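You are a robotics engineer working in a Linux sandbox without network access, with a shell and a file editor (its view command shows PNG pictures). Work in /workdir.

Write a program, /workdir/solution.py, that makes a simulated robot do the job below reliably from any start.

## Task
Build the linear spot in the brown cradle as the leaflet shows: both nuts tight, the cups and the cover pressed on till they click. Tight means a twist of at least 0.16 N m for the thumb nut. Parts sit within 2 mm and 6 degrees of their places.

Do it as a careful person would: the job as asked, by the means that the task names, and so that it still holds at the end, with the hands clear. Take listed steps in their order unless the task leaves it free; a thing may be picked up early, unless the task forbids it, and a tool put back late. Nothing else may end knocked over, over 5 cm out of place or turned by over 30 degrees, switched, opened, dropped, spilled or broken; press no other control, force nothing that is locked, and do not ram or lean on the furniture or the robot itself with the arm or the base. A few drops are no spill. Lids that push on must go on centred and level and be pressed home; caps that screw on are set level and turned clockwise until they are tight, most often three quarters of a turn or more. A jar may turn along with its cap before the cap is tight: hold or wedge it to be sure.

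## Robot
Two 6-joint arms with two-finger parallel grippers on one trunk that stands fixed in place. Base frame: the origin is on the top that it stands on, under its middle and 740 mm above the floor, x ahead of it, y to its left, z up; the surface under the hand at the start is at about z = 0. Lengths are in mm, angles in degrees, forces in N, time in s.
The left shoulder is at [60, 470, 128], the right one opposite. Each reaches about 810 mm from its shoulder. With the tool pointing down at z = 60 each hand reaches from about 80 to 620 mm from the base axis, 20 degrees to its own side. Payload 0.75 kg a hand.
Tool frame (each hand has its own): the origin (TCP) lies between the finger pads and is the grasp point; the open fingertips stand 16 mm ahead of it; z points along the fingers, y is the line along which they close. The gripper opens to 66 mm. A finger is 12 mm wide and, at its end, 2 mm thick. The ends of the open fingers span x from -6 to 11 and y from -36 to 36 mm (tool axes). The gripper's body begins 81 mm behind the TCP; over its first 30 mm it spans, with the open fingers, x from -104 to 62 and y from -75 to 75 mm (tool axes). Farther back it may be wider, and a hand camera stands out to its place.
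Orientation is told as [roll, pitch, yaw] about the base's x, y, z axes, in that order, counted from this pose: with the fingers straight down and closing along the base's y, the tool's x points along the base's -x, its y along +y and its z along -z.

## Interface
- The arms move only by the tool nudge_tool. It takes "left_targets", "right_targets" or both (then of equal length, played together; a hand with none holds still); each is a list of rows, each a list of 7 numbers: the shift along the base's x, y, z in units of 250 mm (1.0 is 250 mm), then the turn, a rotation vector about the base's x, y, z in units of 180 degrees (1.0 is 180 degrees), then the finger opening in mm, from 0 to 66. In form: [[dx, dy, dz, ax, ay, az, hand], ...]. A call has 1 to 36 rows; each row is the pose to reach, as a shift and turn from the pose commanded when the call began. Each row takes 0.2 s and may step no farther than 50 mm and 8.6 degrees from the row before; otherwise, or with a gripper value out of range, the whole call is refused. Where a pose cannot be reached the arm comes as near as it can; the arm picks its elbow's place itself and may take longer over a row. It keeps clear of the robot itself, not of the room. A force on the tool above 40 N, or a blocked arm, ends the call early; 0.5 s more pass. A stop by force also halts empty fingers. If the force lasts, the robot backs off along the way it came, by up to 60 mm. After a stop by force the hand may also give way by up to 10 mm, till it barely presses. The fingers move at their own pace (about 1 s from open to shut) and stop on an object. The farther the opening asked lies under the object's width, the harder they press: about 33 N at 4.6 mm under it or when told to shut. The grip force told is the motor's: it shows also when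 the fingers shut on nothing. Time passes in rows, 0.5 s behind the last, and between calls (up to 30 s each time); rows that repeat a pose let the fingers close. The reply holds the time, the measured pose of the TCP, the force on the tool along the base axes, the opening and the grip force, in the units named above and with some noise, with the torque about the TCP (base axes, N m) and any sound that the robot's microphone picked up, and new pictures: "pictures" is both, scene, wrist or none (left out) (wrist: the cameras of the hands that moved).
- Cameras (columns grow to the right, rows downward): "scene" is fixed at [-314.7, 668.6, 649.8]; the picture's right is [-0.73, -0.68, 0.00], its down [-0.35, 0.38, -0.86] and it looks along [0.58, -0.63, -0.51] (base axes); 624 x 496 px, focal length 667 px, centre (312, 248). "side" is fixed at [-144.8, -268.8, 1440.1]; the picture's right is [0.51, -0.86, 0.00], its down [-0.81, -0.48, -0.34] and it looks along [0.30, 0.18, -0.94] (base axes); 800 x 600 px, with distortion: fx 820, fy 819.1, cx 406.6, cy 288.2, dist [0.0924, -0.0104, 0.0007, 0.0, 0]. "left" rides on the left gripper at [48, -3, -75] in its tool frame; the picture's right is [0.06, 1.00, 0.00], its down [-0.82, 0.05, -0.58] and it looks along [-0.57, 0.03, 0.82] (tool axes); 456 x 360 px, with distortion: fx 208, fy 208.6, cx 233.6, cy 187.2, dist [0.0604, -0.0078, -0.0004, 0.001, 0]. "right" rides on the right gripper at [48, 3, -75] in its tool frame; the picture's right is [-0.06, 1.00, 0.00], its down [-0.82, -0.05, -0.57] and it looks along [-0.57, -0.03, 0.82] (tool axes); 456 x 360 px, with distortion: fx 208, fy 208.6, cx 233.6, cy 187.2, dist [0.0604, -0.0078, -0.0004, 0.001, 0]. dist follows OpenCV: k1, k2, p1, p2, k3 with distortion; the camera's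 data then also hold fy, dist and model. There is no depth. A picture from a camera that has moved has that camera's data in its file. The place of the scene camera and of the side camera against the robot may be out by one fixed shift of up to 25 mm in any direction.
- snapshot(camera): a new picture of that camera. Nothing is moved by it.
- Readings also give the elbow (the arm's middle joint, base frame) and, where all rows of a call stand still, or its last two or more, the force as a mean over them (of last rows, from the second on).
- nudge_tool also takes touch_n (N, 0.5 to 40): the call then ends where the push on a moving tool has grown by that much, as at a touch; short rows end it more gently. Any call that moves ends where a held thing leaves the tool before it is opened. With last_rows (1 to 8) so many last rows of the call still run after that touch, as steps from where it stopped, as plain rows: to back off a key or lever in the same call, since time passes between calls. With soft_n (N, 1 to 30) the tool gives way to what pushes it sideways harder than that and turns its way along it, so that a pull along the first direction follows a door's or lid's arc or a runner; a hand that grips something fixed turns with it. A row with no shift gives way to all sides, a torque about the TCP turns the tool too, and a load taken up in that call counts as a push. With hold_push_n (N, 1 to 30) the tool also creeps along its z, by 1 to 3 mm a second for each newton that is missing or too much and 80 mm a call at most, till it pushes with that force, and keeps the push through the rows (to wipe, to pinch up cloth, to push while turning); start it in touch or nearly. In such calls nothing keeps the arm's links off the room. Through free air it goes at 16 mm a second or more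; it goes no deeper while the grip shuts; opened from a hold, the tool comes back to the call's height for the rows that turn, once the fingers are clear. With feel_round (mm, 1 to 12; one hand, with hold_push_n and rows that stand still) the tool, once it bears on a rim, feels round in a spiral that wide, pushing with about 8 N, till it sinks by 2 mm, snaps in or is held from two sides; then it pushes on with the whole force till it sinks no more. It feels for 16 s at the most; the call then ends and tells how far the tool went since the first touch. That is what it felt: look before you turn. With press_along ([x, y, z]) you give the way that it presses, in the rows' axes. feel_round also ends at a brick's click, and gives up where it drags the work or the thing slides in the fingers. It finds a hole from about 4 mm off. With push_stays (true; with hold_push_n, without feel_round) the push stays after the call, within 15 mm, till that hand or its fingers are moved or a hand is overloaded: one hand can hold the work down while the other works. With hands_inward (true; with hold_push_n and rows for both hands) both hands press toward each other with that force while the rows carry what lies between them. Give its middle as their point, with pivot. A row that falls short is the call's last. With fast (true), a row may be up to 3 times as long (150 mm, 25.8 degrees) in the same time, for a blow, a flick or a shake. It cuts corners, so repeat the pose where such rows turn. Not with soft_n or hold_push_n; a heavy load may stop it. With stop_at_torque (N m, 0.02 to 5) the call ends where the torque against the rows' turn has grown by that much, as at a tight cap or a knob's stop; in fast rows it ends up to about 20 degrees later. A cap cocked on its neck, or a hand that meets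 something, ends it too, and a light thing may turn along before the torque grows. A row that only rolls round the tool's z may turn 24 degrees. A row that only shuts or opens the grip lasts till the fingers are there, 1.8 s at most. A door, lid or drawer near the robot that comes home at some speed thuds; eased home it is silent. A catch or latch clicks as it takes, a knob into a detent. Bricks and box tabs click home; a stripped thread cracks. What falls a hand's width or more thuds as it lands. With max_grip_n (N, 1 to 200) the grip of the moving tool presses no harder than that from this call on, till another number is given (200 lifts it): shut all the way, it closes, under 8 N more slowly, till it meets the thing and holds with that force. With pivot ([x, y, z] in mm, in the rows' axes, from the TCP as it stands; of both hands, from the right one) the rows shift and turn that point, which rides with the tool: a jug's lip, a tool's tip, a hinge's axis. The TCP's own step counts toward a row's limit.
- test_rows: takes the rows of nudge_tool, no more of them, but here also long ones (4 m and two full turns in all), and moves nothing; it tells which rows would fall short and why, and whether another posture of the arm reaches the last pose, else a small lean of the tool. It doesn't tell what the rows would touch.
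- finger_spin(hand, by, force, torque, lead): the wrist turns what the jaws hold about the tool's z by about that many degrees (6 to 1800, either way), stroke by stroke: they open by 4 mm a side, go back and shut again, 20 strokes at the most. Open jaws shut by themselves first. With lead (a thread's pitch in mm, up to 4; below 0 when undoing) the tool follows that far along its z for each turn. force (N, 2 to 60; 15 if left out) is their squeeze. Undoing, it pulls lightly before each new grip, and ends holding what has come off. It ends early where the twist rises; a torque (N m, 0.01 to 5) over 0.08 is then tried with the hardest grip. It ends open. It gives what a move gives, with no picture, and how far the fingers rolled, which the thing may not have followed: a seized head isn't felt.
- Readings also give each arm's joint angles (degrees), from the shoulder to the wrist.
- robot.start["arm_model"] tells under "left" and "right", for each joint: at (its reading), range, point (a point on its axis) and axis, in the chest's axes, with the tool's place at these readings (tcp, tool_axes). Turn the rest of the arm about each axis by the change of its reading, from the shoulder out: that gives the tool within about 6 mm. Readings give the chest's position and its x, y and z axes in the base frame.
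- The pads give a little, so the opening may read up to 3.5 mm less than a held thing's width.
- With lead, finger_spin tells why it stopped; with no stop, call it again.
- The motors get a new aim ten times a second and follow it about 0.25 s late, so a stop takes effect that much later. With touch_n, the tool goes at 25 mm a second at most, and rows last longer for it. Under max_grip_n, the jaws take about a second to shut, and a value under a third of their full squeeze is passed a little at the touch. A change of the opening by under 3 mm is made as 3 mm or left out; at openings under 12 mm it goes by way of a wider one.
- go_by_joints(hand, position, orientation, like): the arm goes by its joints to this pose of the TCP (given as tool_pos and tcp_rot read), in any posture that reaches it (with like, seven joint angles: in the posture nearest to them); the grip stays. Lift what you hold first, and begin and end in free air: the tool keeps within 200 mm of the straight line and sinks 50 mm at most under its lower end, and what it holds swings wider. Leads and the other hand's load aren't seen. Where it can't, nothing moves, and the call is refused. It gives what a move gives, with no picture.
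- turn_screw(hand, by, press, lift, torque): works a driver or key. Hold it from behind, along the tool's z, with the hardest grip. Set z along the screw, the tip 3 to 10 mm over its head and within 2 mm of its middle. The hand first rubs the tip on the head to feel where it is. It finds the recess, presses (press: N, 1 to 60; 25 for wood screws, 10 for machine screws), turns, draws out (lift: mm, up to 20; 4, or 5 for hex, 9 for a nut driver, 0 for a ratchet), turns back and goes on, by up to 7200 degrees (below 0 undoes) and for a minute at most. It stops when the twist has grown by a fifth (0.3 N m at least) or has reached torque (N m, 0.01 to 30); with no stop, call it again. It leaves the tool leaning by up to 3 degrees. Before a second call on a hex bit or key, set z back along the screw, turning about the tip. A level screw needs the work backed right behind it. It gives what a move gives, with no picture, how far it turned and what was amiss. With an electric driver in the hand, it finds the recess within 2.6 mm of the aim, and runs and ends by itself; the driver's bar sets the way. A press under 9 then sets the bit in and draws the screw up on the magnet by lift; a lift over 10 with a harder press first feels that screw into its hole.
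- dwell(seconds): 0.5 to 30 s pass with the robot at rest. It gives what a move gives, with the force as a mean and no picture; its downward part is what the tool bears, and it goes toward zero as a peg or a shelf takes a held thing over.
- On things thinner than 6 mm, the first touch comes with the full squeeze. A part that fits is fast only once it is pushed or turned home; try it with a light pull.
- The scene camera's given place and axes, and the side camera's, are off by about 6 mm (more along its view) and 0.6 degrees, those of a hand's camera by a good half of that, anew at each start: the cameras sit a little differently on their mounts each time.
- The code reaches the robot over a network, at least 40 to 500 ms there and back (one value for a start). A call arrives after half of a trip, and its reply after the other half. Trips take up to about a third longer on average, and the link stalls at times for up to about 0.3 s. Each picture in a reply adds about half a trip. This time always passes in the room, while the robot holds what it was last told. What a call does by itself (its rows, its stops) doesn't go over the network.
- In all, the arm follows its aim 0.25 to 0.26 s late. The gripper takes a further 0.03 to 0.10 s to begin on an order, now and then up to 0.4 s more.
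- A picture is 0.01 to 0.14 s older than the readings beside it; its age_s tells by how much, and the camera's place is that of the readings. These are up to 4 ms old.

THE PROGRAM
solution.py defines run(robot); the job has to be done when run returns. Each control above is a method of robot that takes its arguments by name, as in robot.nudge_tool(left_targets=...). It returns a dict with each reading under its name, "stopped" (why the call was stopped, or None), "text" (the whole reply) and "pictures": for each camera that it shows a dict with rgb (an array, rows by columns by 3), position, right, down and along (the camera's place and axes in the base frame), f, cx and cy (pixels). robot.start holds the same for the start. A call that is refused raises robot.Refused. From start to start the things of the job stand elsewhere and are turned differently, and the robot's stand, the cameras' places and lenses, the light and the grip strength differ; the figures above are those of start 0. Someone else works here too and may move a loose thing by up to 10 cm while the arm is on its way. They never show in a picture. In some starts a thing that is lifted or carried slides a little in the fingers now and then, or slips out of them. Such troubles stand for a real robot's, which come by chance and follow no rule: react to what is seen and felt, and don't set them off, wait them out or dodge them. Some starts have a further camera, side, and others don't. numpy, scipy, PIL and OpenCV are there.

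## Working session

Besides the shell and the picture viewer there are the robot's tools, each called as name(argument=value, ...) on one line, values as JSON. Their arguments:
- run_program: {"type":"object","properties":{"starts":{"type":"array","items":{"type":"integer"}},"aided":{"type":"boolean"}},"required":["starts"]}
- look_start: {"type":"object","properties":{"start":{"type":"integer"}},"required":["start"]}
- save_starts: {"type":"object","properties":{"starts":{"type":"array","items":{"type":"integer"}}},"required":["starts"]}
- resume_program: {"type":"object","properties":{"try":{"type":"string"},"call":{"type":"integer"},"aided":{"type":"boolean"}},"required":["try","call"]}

Start 0 reads:
t: 0.0
left_tool_pos: [340.4, 91.2, 210.0]
left_tcp_rot: [1.1, 0.8, -0.5]
left_wrist_force: [0.1, -0.8, 0.4]
left_wrist_torque: [-0.02, 0.01, 0.01]
left_grip_width: 66.0
left_gripper_force: 0.0
left_joint angles: [53.5, 24.3, 0.0, 59.4, 0.0, 97.7, 52.9]
left_elbow: [166.0, 326.9, 377.0]
right_tool_pos: [358.3, -213.1, 211.3]
right_tcp_rot: [-0.7, 0.9, 0.3]
right_wrist_force: [0.3, -0.7, 0.2]
right_wrist_torque: [-0.04, -0.03, 0.02]
right_grip_width: 66.0
right_gripper_force: 0.0
right_joint angles: [40.7, 7.5, 0.0, 83.7, 0.1, 90.0, 40.3]
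right_elbow: [134.1, -405.9, 418.0]
chest position: [-0.0, -0.2, 127.9]
chest axes: [[1.0, -0.0002, 0.0], [0.0002, 1.0, 0.0], [0.0, 0.0, 1.0]]
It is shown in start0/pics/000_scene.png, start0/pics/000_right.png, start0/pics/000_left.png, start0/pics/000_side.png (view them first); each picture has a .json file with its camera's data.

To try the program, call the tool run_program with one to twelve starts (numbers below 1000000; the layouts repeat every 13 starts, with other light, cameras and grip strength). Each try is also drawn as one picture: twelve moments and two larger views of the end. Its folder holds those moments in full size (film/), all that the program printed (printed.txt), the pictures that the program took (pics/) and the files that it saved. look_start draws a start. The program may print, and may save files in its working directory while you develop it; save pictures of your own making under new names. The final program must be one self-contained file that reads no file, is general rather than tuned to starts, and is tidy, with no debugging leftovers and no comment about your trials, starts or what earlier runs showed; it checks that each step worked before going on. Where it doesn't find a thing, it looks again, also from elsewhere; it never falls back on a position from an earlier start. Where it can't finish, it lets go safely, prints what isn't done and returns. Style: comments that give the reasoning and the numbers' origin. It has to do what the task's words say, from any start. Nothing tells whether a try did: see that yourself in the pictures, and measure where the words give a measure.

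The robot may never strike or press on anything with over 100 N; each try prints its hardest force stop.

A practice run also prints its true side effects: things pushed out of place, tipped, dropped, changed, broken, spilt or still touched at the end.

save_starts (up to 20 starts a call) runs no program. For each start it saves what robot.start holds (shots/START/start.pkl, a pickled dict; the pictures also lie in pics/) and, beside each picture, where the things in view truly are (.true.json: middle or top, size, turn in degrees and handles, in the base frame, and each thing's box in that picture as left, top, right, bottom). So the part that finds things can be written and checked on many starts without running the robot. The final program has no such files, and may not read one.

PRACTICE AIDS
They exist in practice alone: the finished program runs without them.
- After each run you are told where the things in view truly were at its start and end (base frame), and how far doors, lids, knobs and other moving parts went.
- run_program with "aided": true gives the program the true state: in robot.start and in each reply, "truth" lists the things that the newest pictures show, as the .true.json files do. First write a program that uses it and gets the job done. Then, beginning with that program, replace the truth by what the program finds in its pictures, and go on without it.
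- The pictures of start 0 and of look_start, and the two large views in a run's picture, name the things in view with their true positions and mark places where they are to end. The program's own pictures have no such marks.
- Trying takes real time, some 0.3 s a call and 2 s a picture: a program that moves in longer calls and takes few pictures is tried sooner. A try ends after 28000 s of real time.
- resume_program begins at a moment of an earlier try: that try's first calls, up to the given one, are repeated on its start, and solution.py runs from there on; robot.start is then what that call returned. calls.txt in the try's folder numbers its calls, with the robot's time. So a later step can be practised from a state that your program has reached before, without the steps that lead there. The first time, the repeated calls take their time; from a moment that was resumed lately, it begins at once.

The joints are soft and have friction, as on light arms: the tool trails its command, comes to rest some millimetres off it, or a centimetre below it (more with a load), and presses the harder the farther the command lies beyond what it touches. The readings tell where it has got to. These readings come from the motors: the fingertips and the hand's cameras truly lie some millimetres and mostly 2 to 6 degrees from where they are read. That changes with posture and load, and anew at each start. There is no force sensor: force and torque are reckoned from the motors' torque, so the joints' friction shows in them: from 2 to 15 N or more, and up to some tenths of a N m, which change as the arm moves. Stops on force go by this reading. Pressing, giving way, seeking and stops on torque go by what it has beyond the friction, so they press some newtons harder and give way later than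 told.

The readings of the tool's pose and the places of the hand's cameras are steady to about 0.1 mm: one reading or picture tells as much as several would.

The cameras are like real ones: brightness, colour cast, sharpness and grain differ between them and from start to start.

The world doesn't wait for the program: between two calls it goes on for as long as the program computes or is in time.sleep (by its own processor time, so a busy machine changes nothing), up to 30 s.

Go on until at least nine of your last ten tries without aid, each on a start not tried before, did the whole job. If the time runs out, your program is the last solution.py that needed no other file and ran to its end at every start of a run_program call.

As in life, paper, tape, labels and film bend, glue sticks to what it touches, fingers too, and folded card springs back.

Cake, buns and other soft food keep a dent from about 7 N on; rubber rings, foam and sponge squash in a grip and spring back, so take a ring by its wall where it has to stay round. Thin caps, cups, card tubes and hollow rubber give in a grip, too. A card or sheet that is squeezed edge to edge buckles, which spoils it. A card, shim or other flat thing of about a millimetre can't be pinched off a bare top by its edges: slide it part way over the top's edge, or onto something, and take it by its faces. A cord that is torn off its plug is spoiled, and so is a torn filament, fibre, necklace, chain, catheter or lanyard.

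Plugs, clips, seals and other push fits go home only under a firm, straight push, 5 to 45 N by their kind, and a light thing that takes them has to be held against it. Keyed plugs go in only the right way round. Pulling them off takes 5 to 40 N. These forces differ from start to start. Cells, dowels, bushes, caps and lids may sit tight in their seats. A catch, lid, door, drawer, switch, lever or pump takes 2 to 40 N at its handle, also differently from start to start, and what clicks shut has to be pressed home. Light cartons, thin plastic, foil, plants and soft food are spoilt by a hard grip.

```bash
cd /workdir; ls -laR . | head -100; for f in start0/pics/*.json; do echo $f; cat $f; echo; done; nproc; free -g; python3 -V
```

```text
.:
total 16
drwxr-xr-x  4 agent agent 4096 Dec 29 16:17 .
drwxr-xr-x 22 root  root  4096 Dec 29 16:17 ..
drwxr-xr-x  2 agent agent 4096 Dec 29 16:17 pics
drwxr-xr-x  3 agent agent 4096 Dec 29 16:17 start0

./pics:
total 8
drwxr-xr-x 2 agent agent 4096 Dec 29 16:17 .
drwxr-xr-x 4 agent agent 4096 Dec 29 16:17 ..

./start0:
total 12
drwxr-xr-x 3 agent agent 4096 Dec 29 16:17 .
drwxr-xr-x 4 agent agent 4096 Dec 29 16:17 ..
drwxr-xr-x 2 agent agent 4096 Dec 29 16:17 pics

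./start0/pics:
total 1620
drwxr-xr-x 2 agent agent   4096 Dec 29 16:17 .
drwxr-xr-x 3 agent agent   4096 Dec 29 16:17 ..
-rw-r--r-- 1 agent agent    271 Jan  1  1970 000_left.json
-rw-r--r-- 1 agent agent 223837 Jan  1  1970 000_left.png
-rw-r--r-- 1 agent agent    275 Jan  1  1970 000_right.json
-rw-r--r-- 1 agent agent 233436 Jan  1  1970 000_right.png
-rw-r--r-- 1 agent agent    197 Jan  1  1970 000_scene.json
-rw-r--r-- 1 agent agent 468254 Jan  1  1970 000_scene.png
-rw-r--r-- 1 agent agent    273 Jan  1  1970 000_side.json
-rw-r--r-- 1 agent agent 702072 Jan  1  1970 000_side.png
start0/pics/000_left.json
{"position": [294.0, 86.9, 284.2], "right": [-0.0515, 0.9985, 0.0201], "down": [0.8247, 0.0311, 0.5647], "along": [0.5633, 0.0457, -0.825], "f": 208.0, "cx": 233.6, "cy": 187.2, "fy": 208.6, "dist": [0.0604, -0.0078, -0.0004, 0.001, 0], "model": "radial", "age_s": 0.025}
start0/pics/000_right.json
{"position": [312.2, -209.4, 287.7], "right": [0.0537, 0.9984, -0.0129], "down": [0.826, -0.0371, 0.5625], "along": [0.5611, -0.0409, -0.8267], "f": 208.0, "cx": 233.6, "cy": 187.2, "fy": 208.6, "dist": [0.0604, -0.0078, -0.0004, 0.001, 0], "model": "radial", "age_s": 0.033}
start0/pics/000_scene.json
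{"position": [-314.7, 668.6, 649.8], "right": [-0.7326, -0.6807, 0.0], "down": [-0.3491, 0.3757, -0.8584], "along": [0.5843, -0.6289, -0.5129], "f": 667.3, "cx": 312.0, "cy": 248.0, "age_s": 0.107}
start0/pics/000_side.json
{"position": [-144.8, -268.8, 1440.1], "right": [0.5129, -0.8585, 0.0], "down": [-0.8062, -0.4816, -0.3437], "along": [0.2951, 0.1763, -0.9391], "f": 820.0, "cx": 406.6, "cy": 288.2, "fy": 819.1, "dist": [0.0924, -0.0104, 0.0007, 0.0, 0], "model": "radial", "age_s": 0.098}
2
               total        used        free      shared  buff/cache   available
Mem:               3           0           3           0           0           3
Swap:              0           0           0
Python 3.13.15
```

View /workdir/start0/pics/000_scene.png

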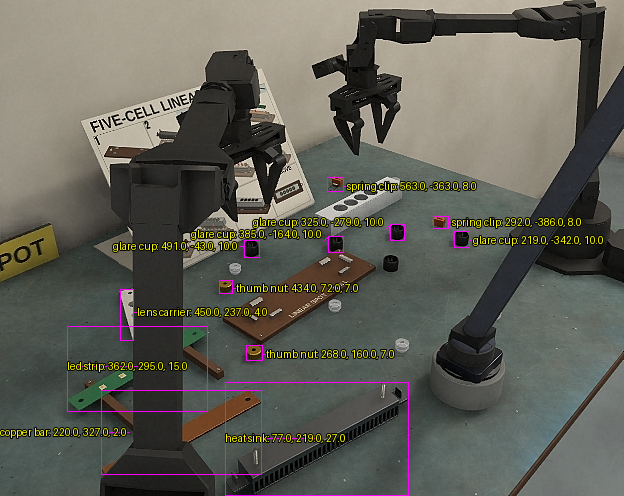

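View /workdir/start0/pics/000_side.png

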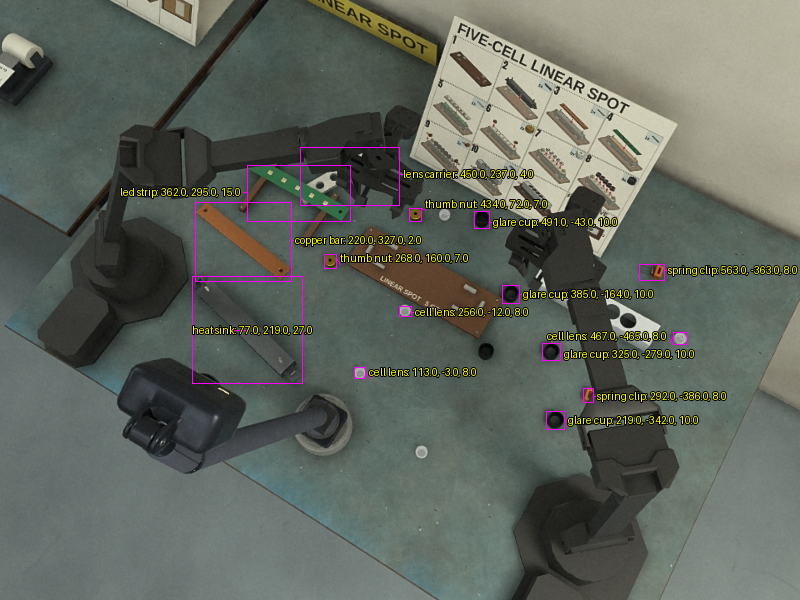

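View /workdir/start0/pics/000_left.png

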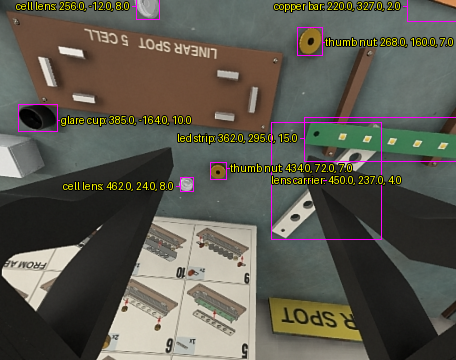

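View /workdir/start0/pics/000_right.png

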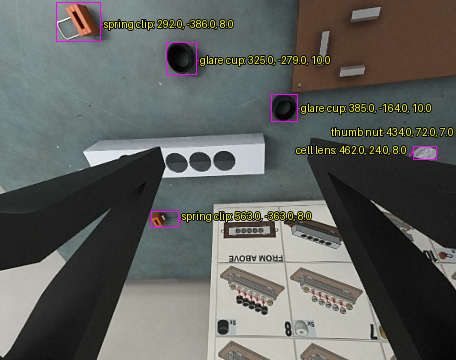

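save_starts(starts=[0,1,2,3,4,5,6,7,8,9,10,11,12])

```text
shots/0: start.pkl, pics/000_scene.true.json, pics/000_right.true.json, pics/000_left.true.json, pics/000_side.true.json
shots/1: start.pkl, pics/000_scene.true.json, pics/000_right.true.json, pics/000_left.true.json, pics/000_side.true.json
shots/2: start.pkl, pics/000_scene.true.json, pics/000_right.true.json, pics/000_left.true.json, pics/000_side.true.json
shots/3: start.pkl, pics/000_scene.true.json, pics/000_right.true.json, pics/000_left.true.json, pics/000_side.true.json
shots/4: start.pkl, pics/000_scene.true.json, pics/000_right.true.json, pics/000_left.true.json, pics/000_side.true.json
shots/5: start.pkl, pics/000_scene.true.json, pics/000_right.true.json, pics/000_left.true.json, pics/000_side.true.json
shots/6: start.pkl, pics/000_scene.true.json, pics/000_right.true.json, pics/000_left.true.json, pics/000_side.true.json
shots/7: start.pkl, pics/000_scene.true.json, pics/000_right.true.json, pics/000_left.true.json, pics/000_side.true.json
shots/8: start.pkl, pics/000_scene.true.json, pics/000_right.true.json, pics/000_left.true.json, pics/000_side.true.json
shots/9: start.pkl, pics/000_scene.true.json, pics/000_right.true.json, pics/000_left.true.json, pics/000_side.true.json
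shots/10: start.pkl, pics/000_scene.true.json, pics/000_right.true.json, pics/000_left.true.json, pics/000_side.true.json
shots/11: start.pkl, pics/000_scene.true.json, pics/000_right.true.json, pics/000_left.true.json, pics/000_side.true.json
shots/12: start.pkl, pics/000_scene.true.json, pics/000_right.true.json, pics/000_left.true.json, pics/000_side.true.json
```

```bash
cd /workdir; ls -R shots/0; cat shots/0/pics/000_side.true.json; echo; python3 -c "
import pickle
d=pickle.load(open('shots/0/start.pkl','rb'))
for k,v in d.items():
    if k=='pictures':
        for c,p in v.items(): print(c,{a:(b if a!='rgb' else b.shape) for a,b in p.items()})
    else: print(k,':',v)
"; pip list 2>/dev/null
```

```text
shots/0:
pics
start.pkl

shots/0/pics:
000_left.json
000_left.png
000_left.true.json
000_right.json
000_right.png
000_right.true.json
000_scene.json
000_scene.png
000_scene.true.json
000_side.json
000_side.png
000_side.true.json
{"time_s": 0.0, "things": [{"name": "heat sink", "centre": [77.0, 219.0, 27.0], "size": [270.0, 36.0, 54.0], "yaw": 77.0, "tilt": 0, "foot_top_z": [0.0, 54.0], "box": [192, 276, 302, 383]}, {"name": "copper bar", "centre": [220.0, 327.0, 2.0], "size": [220.0, 30.0, 4.0], "yaw": -98.0, "tilt": 0, "foot_top_z": [0.0, 4.0], "box": [195, 202, 291, 281]}, {"name": "led strip", "centre": [362.0, 295.0, 15.0], "size": [220.0, 30.0, 2.0], "yaw": -90.0, "tilt": 0, "foot_top_z": [14.0, 16.0], "box": [247, 165, 350, 221]}, {"name": "lens carrier", "centre": [450.0, 237.0, 4.0], "size": [220.0, 32.0, 8.0], "yaw": 155.0, "tilt": 0, "foot_top_z": [0.0, 8.0], "box": [300, 147, 399, 205]}, {"name": "spring clip", "centre": [563.0, -363.0, 8.0], "size": [40.0, 22.0, 16.0], "yaw": 99.0, "tilt": 0, "foot_top_z": [0.0, 16.0], "box": [639, 264, 664, 280]}, {"name":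 "spring clip", "centre": [292.0, -386.0, 8.0], "size": [40.0, 22.0, 16.0], "yaw": -79.0, "tilt": 0, "foot_top_z": [0.0, 16.0], "box": [583, 388, 593, 402]}, {"name": "cell lens", "centre": [113.0, -3.0, 8.0], "size": [21.0, 20.0, 15.0], "yaw": -161.0, "tilt": 0, "foot_top_z": [0.0, 15.0], "box": [354, 367, 365, 378]}, {"name": "cell lens", "centre": [256.0, -12.0, 8.0], "size": [21.0, 20.0, 15.0], "yaw": -151.0, "tilt": 0, "foot_top_z": [0.0, 15.0], "box": [399, 306, 411, 316]}, {"name": "cell lens", "centre": [467.0, -465.0, 8.0], "size": [21.0, 20.0, 15.0], "yaw": 14.0, "tilt": 0, "foot_top_z": [0.0, 15.0], "box": [673, 332, 687, 344]}, {"name": "cell lens", "centre": [462.0, 24.0, 8.0], "size": [21.0, 20.0, 15.0], "yaw": -163.0, "tilt": 0, "foot_top_z": [0.0, 15.0]}, {"name": "thumb nut", "centre": [268.0, 160.0, 7.0], "size": [23.0, 23.0, 14.0], "yaw": 98.0, "tilt": 0, "foot_top_z": [0.0, 14.0], "box": [324, 254, 336, 268]}, {"name": "thumb nut", "centre": [434.0, 72.0, 7.0], "size": [23.0, 23.0, 14.0], "yaw": 114.0, "tilt": 0, "foot_top_z": [0.0, 14.0], "box": [409, 208, 421, 221]}, {"name": "glare cup", "centre": [491.0, -43.0, 10.0], "size": [28.0, 28.0, 20.0], "yaw": -69.0, "tilt": 0, "foot_top_z": [0.0, 20.0], "box": [474, 211, 489, 228]}, {"name": "glare cup", "centre": [385.0, -164.0, 10.0], "size": [28.0, 28.0, 20.0], "yaw": -94.0, "tilt": 0, "foot_top_z": [0.0, 20.0], "box": [502, 285, 519, 303]}, {"name": "glare cup", "centre": [219.0, -342.0, 10.0], "size": [28.0, 28.0, 20.0], "yaw": 174.0, "tilt": 0, "foot_top_z": [0.0, 20.0], "box": [546, 411, 564, 429]}, {"name": "glare cup", "centre": [325.0, -279.0, 10.0], "size": [28.0, 28.0, 20.0], "yaw": 169.0, "tilt": 0, "foot_top_z": [0.0, 20.0], "box": [542, 343, 560, 360]}]}
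stopped : None
text : t: 0.0
left_tool_pos: [340.4, 91.2, 210.0]
left_tcp_rot: [1.1, 0.8, -0.5]
left_wrist_force: [0.1, -0.8, 0.4]
left_wrist_torque: [-0.02, 0.01, 0.01]
left_grip_width: 66.0
left_gripper_force: 0.0
left_joint angles: [53.5, 24.3, 0.0, 59.4, 0.0, 97.7, 52.9]
left_elbow: [166.0, 326.9, 377.0]
right_tool_pos: [358.3, -213.1, 211.3]
right_tcp_rot: [-0.7, 0.9, 0.3]
right_wrist_force: [0.3, -0.7, 0.2]
right_wrist_torque: [-0.04, -0.03, 0.02]
right_grip_width: 66.0
right_gripper_force: 0.0
right_joint angles: [40.7, 7.5, 0.0, 83.7, 0.1, 90.0, 40.3]
right_elbow: [134.1, -405.9, 418.0]
chest position: [-0.0, -0.2, 127.9]
chest axes: [[1.0, -0.0002, 0.0], [0.0002, 1.0, 0.0], [0.0, 0.0, 1.0]]
t : 0.0
left_tool_pos : [340.4, 91.2, 210.0]
left_tcp_rot : [1.1, 0.8, -0.5]
left_wrist_force : [0.1, -0.8, 0.4]
left_wrist_torque : [-0.02, 0.01, 0.01]
left_grip_width : 66.0
left_gripper_force : 0.0
left_joint angles : [53.5, 24.3, 0.0, 59.4, 0.0, 97.7, 52.9]
left_elbow : [166.0, 326.9, 377.0]
right_tool_pos : [358.3, -213.1, 211.3]
right_tcp_rot : [-0.7, 0.9, 0.3]
right_wrist_force : [0.3, -0.7, 0.2]
right_wrist_torque : [-0.04, -0.03, 0.02]
right_grip_width : 66.0
right_gripper_force : 0.0
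right_joint angles : [40.7, 7.5, 0.0, 83.7, 0.1, 90.0, 40.3]
right_elbow : [134.1, -405.9, 418.0]
chest position : [-0.0, -0.2, 127.9]
chest axes : [[1.0, -0.0002, 0.0], [0.0002, 1.0, 0.0], [0.0, 0.0, 1.0]]
scene {'position': array([-314.7,  668.6,  649.8]), 'right': array([-0.7326, -0.6807,  0.    ]), 'down': array([-0.3491,  0.3757, -0.8584]), 'along': array([ 0.5843, -0.6289, -0.5129]), 'f': 667.3, 'cx': 312.0, 'cy': 248.0, 'age_s': 0.107, 'rgb': (496, 624, 3)}
right {'position': array([ 312.2, -209.4,  287.7]), 'right': array([ 0.0537,  0.9984, -0.0129]), 'down': array([ 0.826 , -0.0371,  0.5625]), 'along': array([ 0.5611, -0.0409, -0.8267]), 'f': 208.0, 'cx': 233.6, 'cy': 187.2, 'fy': 208.6, 'dist': array([ 0.0604, -0.0078, -0.0004,  0.001 ,  0.    ]), 'model': 'radial', 'age_s': 0.033, 'rgb': (360, 456, 3)}
left {'position': array([294. ,  86.9, 284.2]), 'right': array([-0.0515,  0.9985,  0.0201]), 'down': array([0.8247, 0.0311, 0.5647]), 'along': array([ 0.5633,  0.0457, -0.825 ]), 'f': 208.0, 'cx': 233.6, 'cy': 187.2, 'fy': 208.6, 'dist': array([ 0.0604, -0.0078, -0.0004,  0.001 ,  0.    ]), 'model': 'radial', 'age_s': 0.025, 'rgb': (360, 456, 3)}
side {'position': array([-144.8, -268.8, 1440.1]), 'right': array([ 0.5129, -0.8585,  0.    ]), 'down': array([-0.8062, -0.4816, -0.3437]), 'along': array([ 0.2951,  0.1763, -0.9391]), 'f': 820.0, 'cx': 406.6, 'cy': 288.2, 'fy': 819.1, 'dist': array([ 0.0924, -0.0104,  0.0007,  0.    ,  0.    ]), 'model': 'radial', 'age_s': 0.098, 'rgb': (600, 800, 3)}
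arm_model : {'left': {'at': [53.5, 24.32, 0.0, 59.39, -0.01, 97.68, 52.93], 'range': [[-175.0, 175.0], [-104.0, 70.0], [0.0, 0.0], [2.0, 178.0], [-175.0, 175.0], [-105.0, 126.0], [-175.0, 175.0]], 'point': [[60.0, 470.0, -48.0], [60.0, 470.0, 0.0], [60.0, 470.0, 0.0], [165.8, 327.1, 248.9], [284.1, 167.3, 270.8], [343.2, 87.4, 281.7], [341.7, 89.4, 177.0]], 'axis': [[0.0, 0.0, -1.0], [0.8038, 0.5949, 0.0], [0.0, 0.0, 0.0], [0.8038, 0.5949, 0.0], [-0.5913, 0.799, -0.1095], [0.8038, 0.5949, 0.0002], [0.0143, -0.0197, 0.9997]], 'slides': [False, False, False, False, False, False, False], 'tcp': [340.4, 91.3, 82.0], 'tool_axes': [[-0.9999, 0.0088, 0.0137], [0.0091, 0.9998, 0.0195], [-0.0135, 0.0196, -0.9997]]}, 'right': {'at': [40.68, 7.48, 0.0, 83.7, 0.1, 90.0, 40.33], 'range': [[-175.0, 175.0], [-104.0, 70.0], [0.0, 0.0], [2.0, 178.0], [-175.0, 175.0], [-105.0, 126.0], [-175.0, 175.0]], 'point': [[60.0, -470.0, -48.0], [60.0, -470.0, 0.0], [60.0, -470.0, 0.0], [134.4, -406.1, 289.7], [286.0, -275.7, 285.6], [361.8, -210.5, 283.6], [360.1, -211.8, 178.8]], 'axis': [[0.0, 0.0, 1.0], [-0.6519, 0.7583, 0.0], [0.0, 0.0, 0.0], [-0.6519, 0.7583, 0.0], [0.7581, 0.6518, -0.0206], [-0.6519, 0.7583, 0.0017], [-0.0168, -0.0121, -0.9998]], 'slides': [False, False, False, False, False, False, False], 'tcp': [358.6, -213.0, 83.8], 'tool_axes': [[-0.9999, -0.0053, 0.016], [-0.0055, 0.9999, -0.0121], [-0.016, -0.0121, -0.9998]]}}
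```

```bash
cd /workdir; python3 -c "
import sys; print(sys.path)
import numpy, scipy, cv2, PIL
print(numpy.__version__, scipy.__version__, cv2.__version__, PIL.__version__)
"; which gcc g++ cc clang; python3 - <<'E'
import pickle, json, numpy as np, cv2
ims=[]
for s in range(13):
    d=pickle.load(open(f'shots/{s}/start.pkl','rb'))
    print(s,{c:(p['rgb'].shape,np.round(p['position']).tolist(),p['f']) for c,p in d['pictures'].items()})
    print('   ',d['left_tool_pos'],d['right_tool_pos'],d['chest position'],d['arm_model']['left']['point'][1])
E
```

```text
2.3.5 1.16.1 4.12.0 12.3.0
0 {'scene': ((496, 624, 3), [-315.0, 669.0, 650.0], 667.3), 'right': ((360, 456, 3), [312.0, -209.0, 288.0], 208.0), 'left': ((360, 456, 3), [294.0, 87.0, 284.0], 208.0), 'side': ((600, 800, 3), [-145.0, -269.0, 1440.0], 820.0)}
    [340.4, 91.2, 210.0] [358.3, -213.1, 211.3] [-0.0, -0.2, 127.9] [60.0, 470.0, 0.0]
1 {'scene': ((496, 624, 3), [-227.0, 646.0, 1218.0], 681.4), 'right': ((360, 456, 3), [300.0, -43.0, 286.0], 208.0), 'left': ((360, 456, 3), [234.0, 211.0, 384.0], 208.0), 'side': ((600, 800, 3), [96.0, 6.0, 1158.0], 558.3)}
    [282.2, 214.1, 310.4] [347.7, -46.8, 209.8] [0.1, 0.1, 128.0] [60.0, 470.0, 0.0]
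2 {'scene': ((496, 624, 3), [-189.0, 912.0, 954.0], 681.4), 'right': ((360, 456, 3), [293.0, -433.0, 381.0], 208.0), 'left': ((360, 456, 3), [348.0, 470.0, 276.0], 208.0), 'side': ((600, 800, 3), [80.0, -71.0, 1142.0], 629.9)}
    [394.6, 471.7, 201.8] [340.1, -437.2, 304.8] [-0.0, 0.1, 128.0] [60.0, 470.0, 0.0]
3 {'scene': ((496, 624, 3), [-73.0, 439.0, 972.0], 526.7), 'right': ((360, 456, 3), [253.0, -185.0, 372.0], 208.0), 'left': ((360, 456, 3), [292.0, 94.0, 285.0], 208.0), 'side': ((600, 800, 3), [120.0, -170.0, 1126.0], 635.9)}
    [338.8, 98.3, 210.7] [299.6, -188.4, 296.2] [-0.1, -0.1, 128.1] [60.0, 470.0, 0.0]
4 {'scene': ((496, 624, 3), [-138.0, -89.0, 1425.0], 681.4), 'right': ((360, 456, 3), [278.0, -259.0, 344.0], 208.0), 'left': ((360, 456, 3), [303.0, 33.0, 284.0], 208.0), 'side': ((600, 800, 3), [640.0, -155.0, 1096.0], 526.7)}
    [350.3, 36.6, 209.7] [324.7, -263.4, 268.4] [0.0, -0.1, 127.8] [60.0, 470.0, 0.0]
5 {'scene': ((496, 624, 3), [-282.0, -809.0, 1161.0], 681.4), 'right': ((360, 456, 3), [362.0, -305.0, 288.0], 208.0), 'left': ((360, 456, 3), [306.0, 21.0, 284.0], 208.0), 'side': ((600, 800, 3), [-57.0, -223.0, 1106.0], 796.5)}
    [351.8, 25.4, 209.4] [407.7, -308.9, 212.1] [-0.2, 0.1, 127.9] [60.0, 470.0, 0.0]
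6 {'scene': ((496, 624, 3), [-229.0, 577.0, 620.0], 572.9), 'right': ((360, 456, 3), [258.0, -176.0, 364.0], 208.0), 'left': ((360, 456, 3), [294.0, 81.0, 284.0], 208.0), 'side': ((600, 800, 3), [-32.0, -90.0, 1060.0], 666.0)}
    [341.5, 85.8, 210.4] [304.7, -179.6, 287.9] [0.1, -0.1, 128.1] [60.0, 470.0, 0.0]
7 {'scene': ((496, 624, 3), [-149.0, 768.0, 728.0], 545.2), 'right': ((360, 456, 3), [283.0, -116.0, 287.0], 208.0), 'left': ((360, 456, 3), [276.0, 138.0, 285.0], 208.0), 'side': ((600, 800, 3), [66.0, 94.0, 1166.0], 709.4)}
    [323.7, 141.1, 211.7] [330.8, -119.5, 211.2] [-0.1, 0.0, 127.9] [60.0, 470.0, 0.0]
8 {'scene': ((496, 624, 3), [-246.0, 654.0, 865.0], 612.6), 'right': ((360, 456, 3), [313.0, -206.0, 288.0], 208.0), 'left': ((360, 456, 3), [300.0, 55.0, 284.0], 208.0), 'side': ((600, 800, 3), [-149.0, -92.0, 1177.0], 692.7)}
    [347.3, 58.2, 209.5] [360.2, -210.1, 211.6] [0.0, 0.0, 127.8] [60.0, 470.0, 0.0]
9 {'scene': ((496, 624, 3), [-181.0, 1110.0, 901.0], 681.4), 'right': ((360, 456, 3), [265.0, -275.0, 397.0], 208.0), 'left': ((360, 456, 3), [302.0, 38.0, 283.0], 208.0), 'side': ((600, 800, 3), [-221.0, -224.0, 1434.0], 820.0)}
    [349.3, 42.3, 209.1] [312.6, -278.7, 320.6] [-0.2, -0.0, 128.1] [60.0, 470.0, 0.0]
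10 {'scene': ((496, 624, 3), [-240.0, 568.0, 770.0], 552.4), 'right': ((360, 456, 3), [290.0, -242.0, 289.0], 208.0), 'left': ((360, 456, 3), [302.0, 38.0, 284.0], 208.0), 'side': ((600, 800, 3), [72.0, -34.0, 1147.0], 732.7)}
    [349.6, 42.9, 209.4] [337.6, -245.3, 212.8] [-0.2, -0.0, 127.9] [60.0, 470.0, 0.0]
11 {'scene': ((496, 624, 3), [380.0, -1044.0, 924.0], 681.2), 'right': ((360, 456, 3), [283.0, -119.0, 334.0], 208.0), 'left': ((360, 456, 3), [284.0, 118.0, 285.0], 208.0), 'side': ((600, 800, 3), [-600.0, -1087.0, 1156.0], 820.0)}
    [330.6, 121.2, 211.0] [330.3, -122.8, 258.5] [-0.2, -0.1, 127.9] [60.0, 470.0, 0.0]
12 {'scene': ((496, 624, 3), [571.0, -603.0, 899.0], 468.7), 'right': ((360, 456, 3), [225.0, -88.0, 343.0], 208.0), 'left': ((360, 456, 3), [228.0, 87.0, 348.0], 208.0), 'side': ((600, 800, 3), [-78.0, 302.0, 1442.0], 744.8)}
    [274.6, 89.5, 273.5] [272.7, -92.7, 266.7] [0.1, 0.1, 128.1] [60.0, 470.0, 0.0]which: no gcc in (/usr/local/sbin:/usr/local/bin:/usr/sbin:/usr/bin:/sbin:/bin)
which: no g++ in (/usr/local/sbin:/usr/local/bin:/usr/sbin:/usr/bin:/sbin:/bin)
which: no cc in (/usr/local/sbin:/usr/local/bin:/usr/sbin:/usr/bin:/sbin:/bin)
which: no clang in (/usr/local/sbin:/usr/local/bin:/usr/sbin:/usr/bin:/sbin:/bin)
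```

```bash
cd /workdir; mkdir -p dev/v; python3 - <<'E'
import pickle, json, numpy as np, cv2
for cam in ['side','scene']:
    ims=[]
    for s in range(13):
        d=pickle.load(open(f'shots/{s}/start.pkl','rb'))
        im=d['pictures'][cam]['rgb'][:,:,::-1].copy()
        cv2.putText(im,str(s),(10,30),0,1,(0,0,255),2)
        ims.append(im)
    while len(ims)%4: ims.append(ims[0]*0)
    for k in range(0,len(ims),4):
        cv2.imwrite(f'dev/v/{cam}_{k//4}.png',np.vstack([np.hstack(ims[k:k+2]),np.hstack(ims[k+2:k+4])]))
E
```

```text
(no output)
```

View /workdir/dev/v/side_0.png

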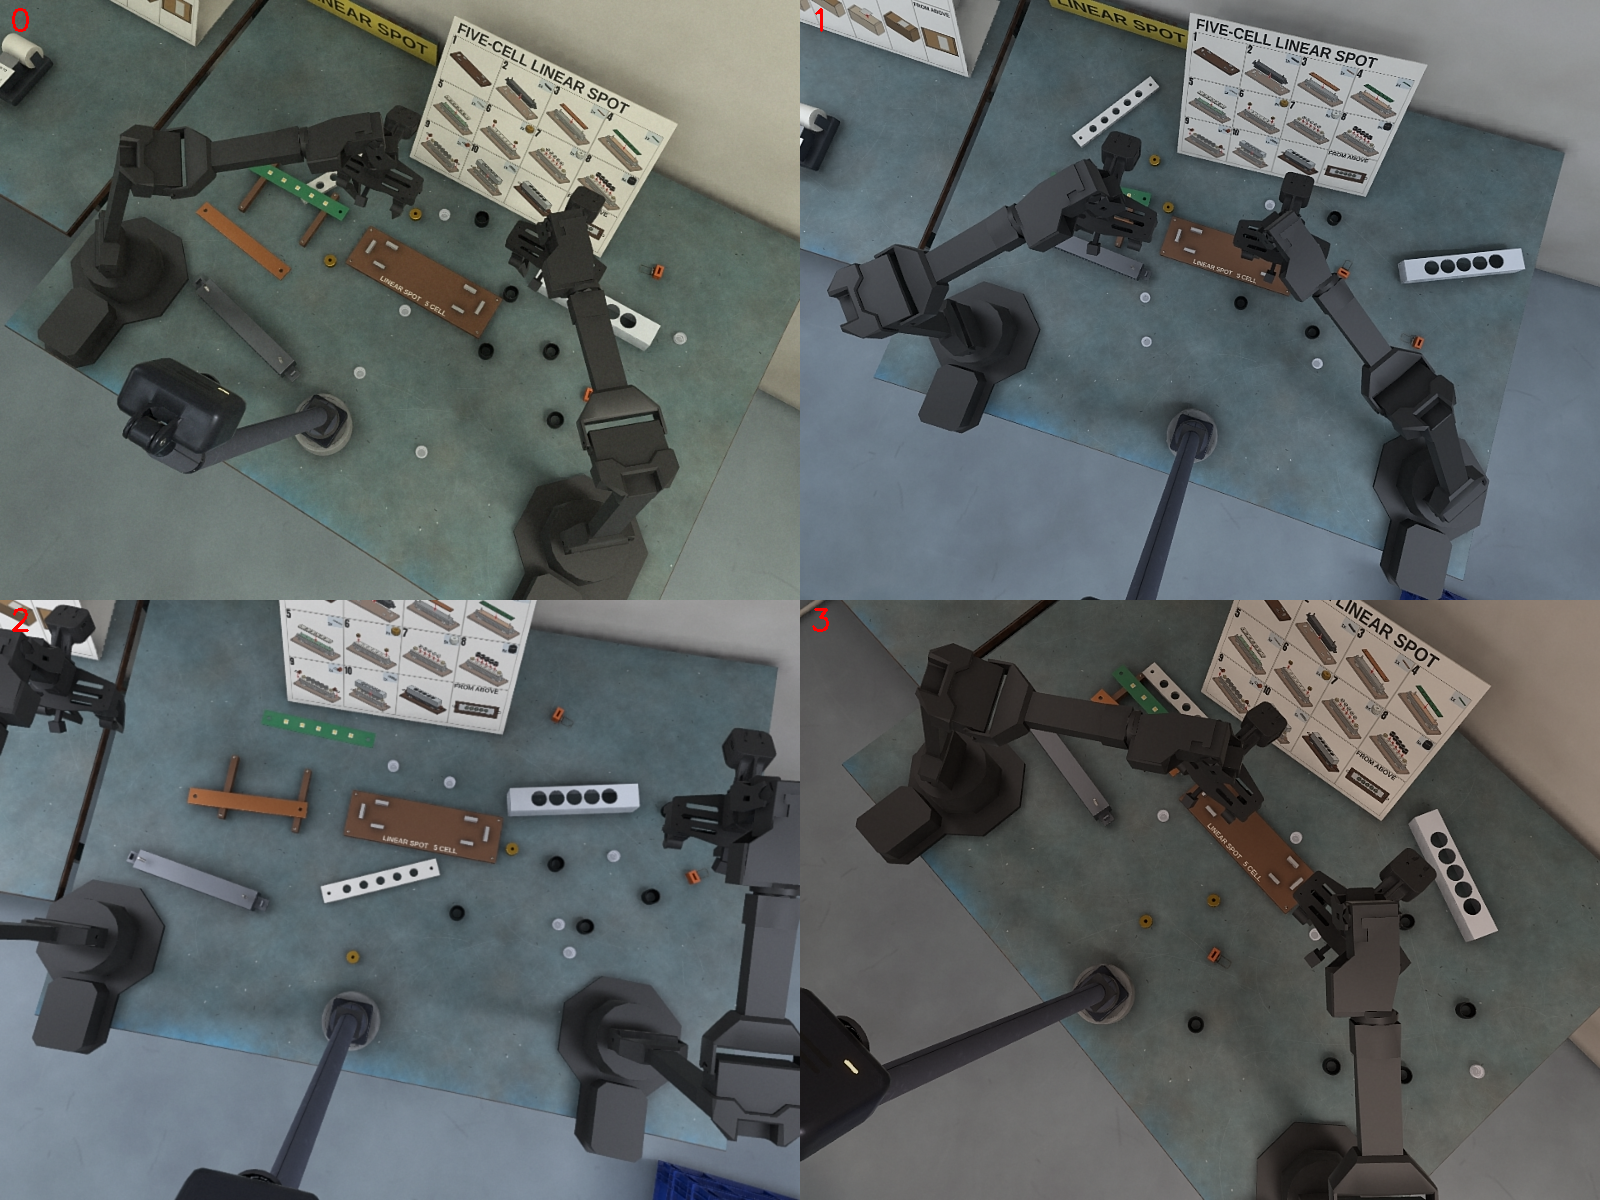

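View /workdir/dev/v/side_1.png

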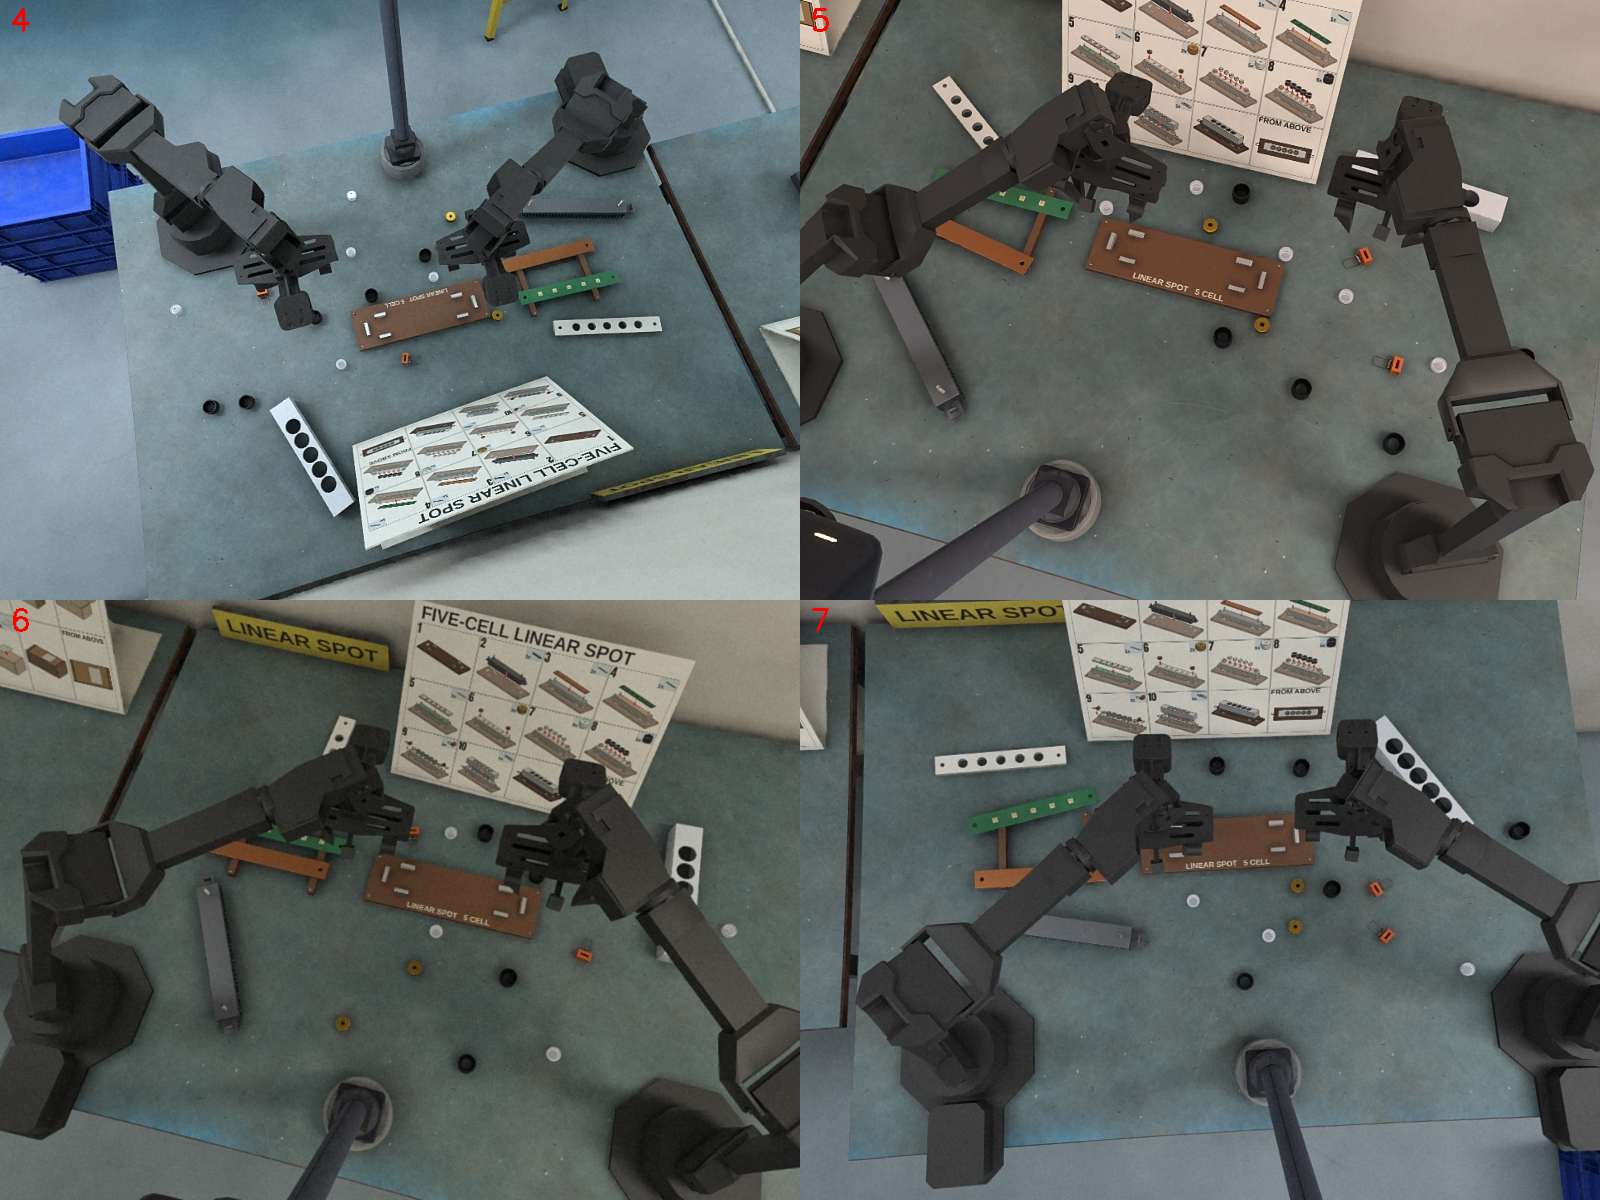

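View /workdir/dev/v/side_2.png

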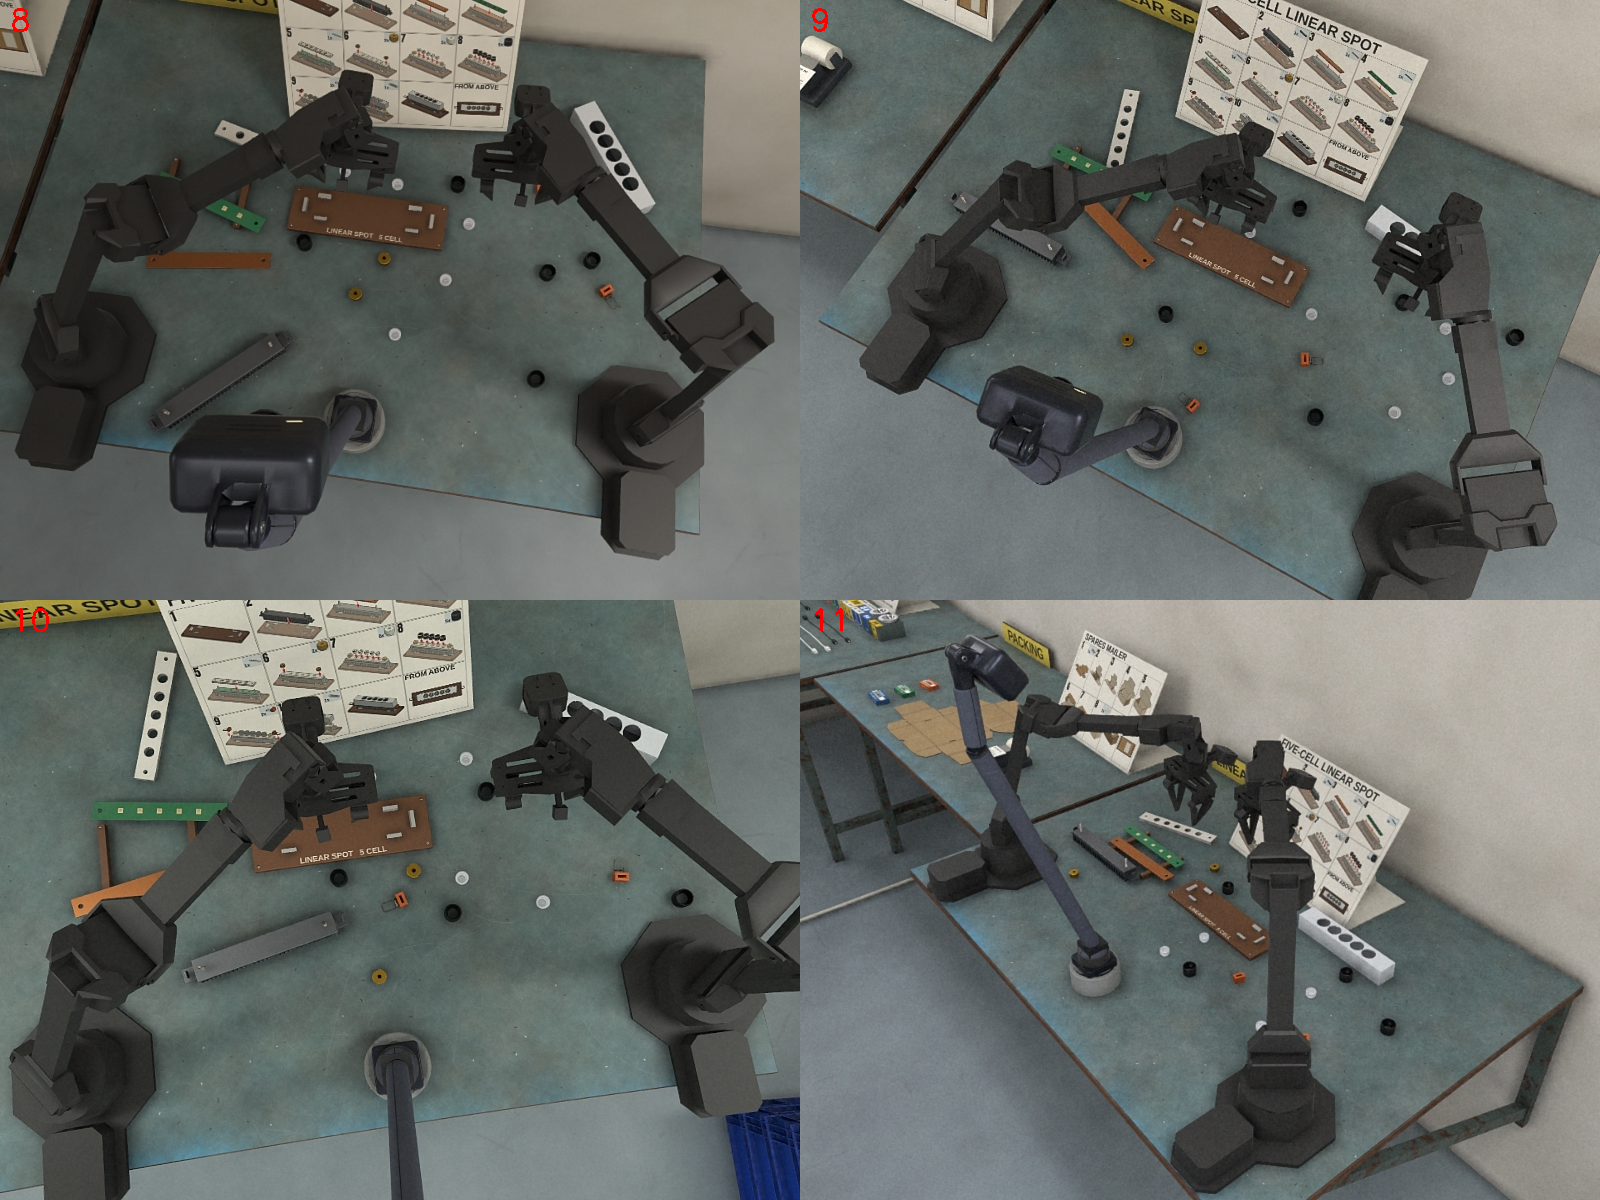

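```bash
cd /workdir; python3 - <<'E'
import json,glob
for s in range(13):
    seen={}
    for f in glob.glob(f'shots/{s}/pics/*.true.json'):
        d=json.load(open(f))
        for t in d['things']:
            seen[(t['name'],tuple(t['centre']))]=t
        ex=[k for k in d if k not in('time_s','things')]
        if ex: print(ex)
    print(s,len(seen))
    from collections import defaultdict
    g=defaultdict(list)
    for (n,c),t in sorted(seen.items()):
        g[n].append('(%d,%d,%d|%d)'%(*c,t['yaw']))
        ex=[k for k in t if k not in('name','centre','size','yaw','tilt','foot_top_z','box')]
        if ex: print(t)
    if s<13: print('; '.join(n+' '+''.join(v) for n,v in g.items()))
sizes={}
for f in glob.glob('shots/*/pics/*.true.json'):
    for t in json.load(open(f))['things']: sizes.setdefault(t['name'],set()).add(tuple(t['size']))
print(sizes)
E
```

```text
0 16
cell lens (113,-3,8|-161)(256,-12,8|-151)(462,24,8|-163)(467,-465,8|14); copper bar (220,327,2|-98); glare cup (219,-342,10|174)(325,-279,10|169)(385,-164,10|-94)(491,-43,10|-69); heat sink (77,219,27|77); led strip (362,295,15|-90); lens carrier (450,237,4|155); spring clip (292,-386,8|-79)(563,-363,8|99); thumb nut (268,160,7|98)(434,72,7|114)
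1 16
cell lens (233,182,8|94)(283,-288,8|68)(507,-7,8|-1); copper bar (361,331,16|-90); glare cup (180,-369,10|-158)(272,-171,10|-103)(284,-12,10|89)(424,-118,10|136)(521,-147,10|-116); heat sink (288,321,27|-94); led strip (425,351,15|-84); lens carrier (607,379,4|-32); spring clip (320,-368,8|84)(425,-201,8|-13); thumb nut (434,199,7|26)(526,261,7|-23)
2 16
cell lens (191,-363,8|123)(239,-336,8|153)(384,-417,8|13)(468,-94,8|17); copper bar (355,270,16|-86); glare cup (224,-151,10|-17)(244,-384,10|9)(321,-492,10|60)(349,-315,10|75); heat sink (194,326,27|81); led strip (529,175,1|-92); lens carrier (258,0,4|-65); spring clip (378,-574,8|-58)(634,-286,8|-109); thumb nut (109,21,7|-9)(362,-231,7|-157)
3 16
cell lens (287,178,8|-98)(344,-167,8|20)(364,-313,8|115)(383,-507,8|85); copper bar (357,332,16|-86); glare cup (209,-345,10|40)(288,-431,10|121)(443,-427,10|26)(476,-255,10|168); heat sink (218,367,27|-95); led strip (412,345,15|-90); lens carrier (462,312,4|90); spring clip (189,-88,8|-75)(429,-149,8|57); thumb nut (135,50,7|-103)(250,-2,7|-138)
4 16
cell lens (302,-10,8|168)(437,-248,8|100); copper bar (321,235,16|-90); glare cup (248,-15,10|3)(308,-152,10|172)(324,-280,10|-151)(452,-517,10|-70)(462,-448,10|-99); heat sink (226,335,27|-105); led strip (401,264,15|-91); lens carrier (500,313,4|-102); spot cover (596,-340,19|20); spring clip (253,-377,8|-1)(464,-104,8|70); thumb nut (173,66,7|63)(421,97,7|-96)
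5 16
cell lens (324,-452,8|79)(392,-304,8|-52)(434,-202,8|164)(435,85,8|49)(507,-40,8|-160); copper bar (326,271,16|-100); glare cup (197,-412,10|-90)(280,-145,10|-150)(516,-110,10|127); heat sink (162,276,27|46); led strip (412,245,15|-90); lens carrier (517,329,4|54); spring clip (308,-382,8|87)(455,-307,8|124); thumb nut (314,-196,7|-1)(449,-79,7|-86)
6 16
cell lens (155,-266,8|22)(303,-48,8|-82)(420,-508,8|16); copper bar (362,266,16|-90); glare cup (108,-140,10|-11)(255,-177,10|-66)(444,-192,10|-118)(496,-262,10|5)(500,-91,10|76); heat sink (185,286,27|28); led strip (412,245,15|-90); lens carrier (563,217,4|175); spring clip (335,-291,8|-10)(458,30,8|-165); thumb nut (121,60,7|-126)(234,-28,7|-129)
7 16
cell lens (141,-334,8|-73)(214,-19,8|175)(279,101,8|160)(303,-377,8|169)(456,213,8|145); copper bar (335,349,16|-90); glare cup (141,25,10|139)(500,-96,10|17)(512,48,10|-90); heat sink (243,317,27|79); led strip (450,363,11|-76); lens carrier (544,417,4|92); spring clip (211,-202,8|43)(286,-214,8|-64); thumb nut (225,-64,7|-23)(293,-74,7|117)
8 16
cell lens (160,-43,8|-147)(388,-147,8|-165)(449,-5,8|-54)(462,98,8|-86); copper bar (251,312,2|-82); glare cup (117,-293,10|-164)(308,147,10|158)(348,-375,10|-158)(466,-117,10|166); heat sink (38,233,27|-46); led strip (360,333,15|-108); lens carrier (493,248,4|-105); spring clip (283,-412,8|-142)(491,-274,8|6); thumb nut (223,38,7|66)(297,-3,7|-151)
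9 16
cell lens (238,-352,8|-138)(336,-146,8|-38)(338,-412,8|-126)(434,29,8|46); copper bar (318,269,16|-109); glare cup (165,-233,10|37)(212,92,10|-17)(466,-488,10|-109)(524,-33,10|-62); heat sink (224,439,27|-93); led strip (412,345,15|-90); lens carrier (505,355,4|18); spring clip (86,-21,8|75)(258,-184,8|-64); thumb nut (135,130,7|124)(182,4,7|32)
10 16
cell lens (273,-143,8|5)(461,-20,8|61)(469,-181,8|35)(480,68,8|62); copper bar (331,357,16|-80); glare cup (219,-119,10|-9)(302,52,10|-47)(357,-404,10|98)(410,-205,10|-37); heat sink (208,177,27|-78); led strip (451,322,11|-100); lens carrier (615,313,4|-16); spring clip (249,-29,8|105)(252,-395,8|-10); thumb nut (137,10,7|-54)(296,-68,7|-9)
11 16
cell lens (248,-42,8|64)(309,-306,8|13)(429,-41,8|122); copper bar (306,279,16|-87); glare cup (161,-102,10|178)(273,-251,10|-12)(358,-461,10|176)(401,-313,10|-97)(401,61,10|179); heat sink (248,353,27|-89); led strip (363,306,15|-89); lens carrier (469,347,4|-70); spring clip (202,-378,8|130)(229,-171,8|73); thumb nut (152,334,7|154)(428,144,7|61)
12 16
cell lens (159,96,8|125)(211,188,8|-48)(263,-2,8|-92); copper bar (334,358,16|-95); glare cup (223,-216,10|118)(275,-85,10|83)(338,-310,10|16)(447,44,10|-126)(567,-305,10|-97); heat sink (215,444,27|71); led strip (407,367,15|-86); lens carrier (573,397,4|178); spring clip (197,-359,8|12)(279,-480,8|129); thumb nut (326,-254,7|56)(446,141,7|119)
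{'heat sink': {(270.0, 36.0, 54.0)}, 'copper bar': {(220.0, 30.0, 4.0)}, 'led strip': {(220.0, 30.0, 2.0)}, 'lens carrier': {(220.0, 32.0, 8.0)}, 'spring clip': {(40.0, 22.0, 16.0)}, 'cell lens': {(21.0, 20.0, 15.0)}, 'thumb nut': {(23.0, 23.0, 14.0)}, 'glare cup': {(28.0, 28.0, 20.0)}, 'spot cover': {(233.0, 43.0, 38.0)}}
```

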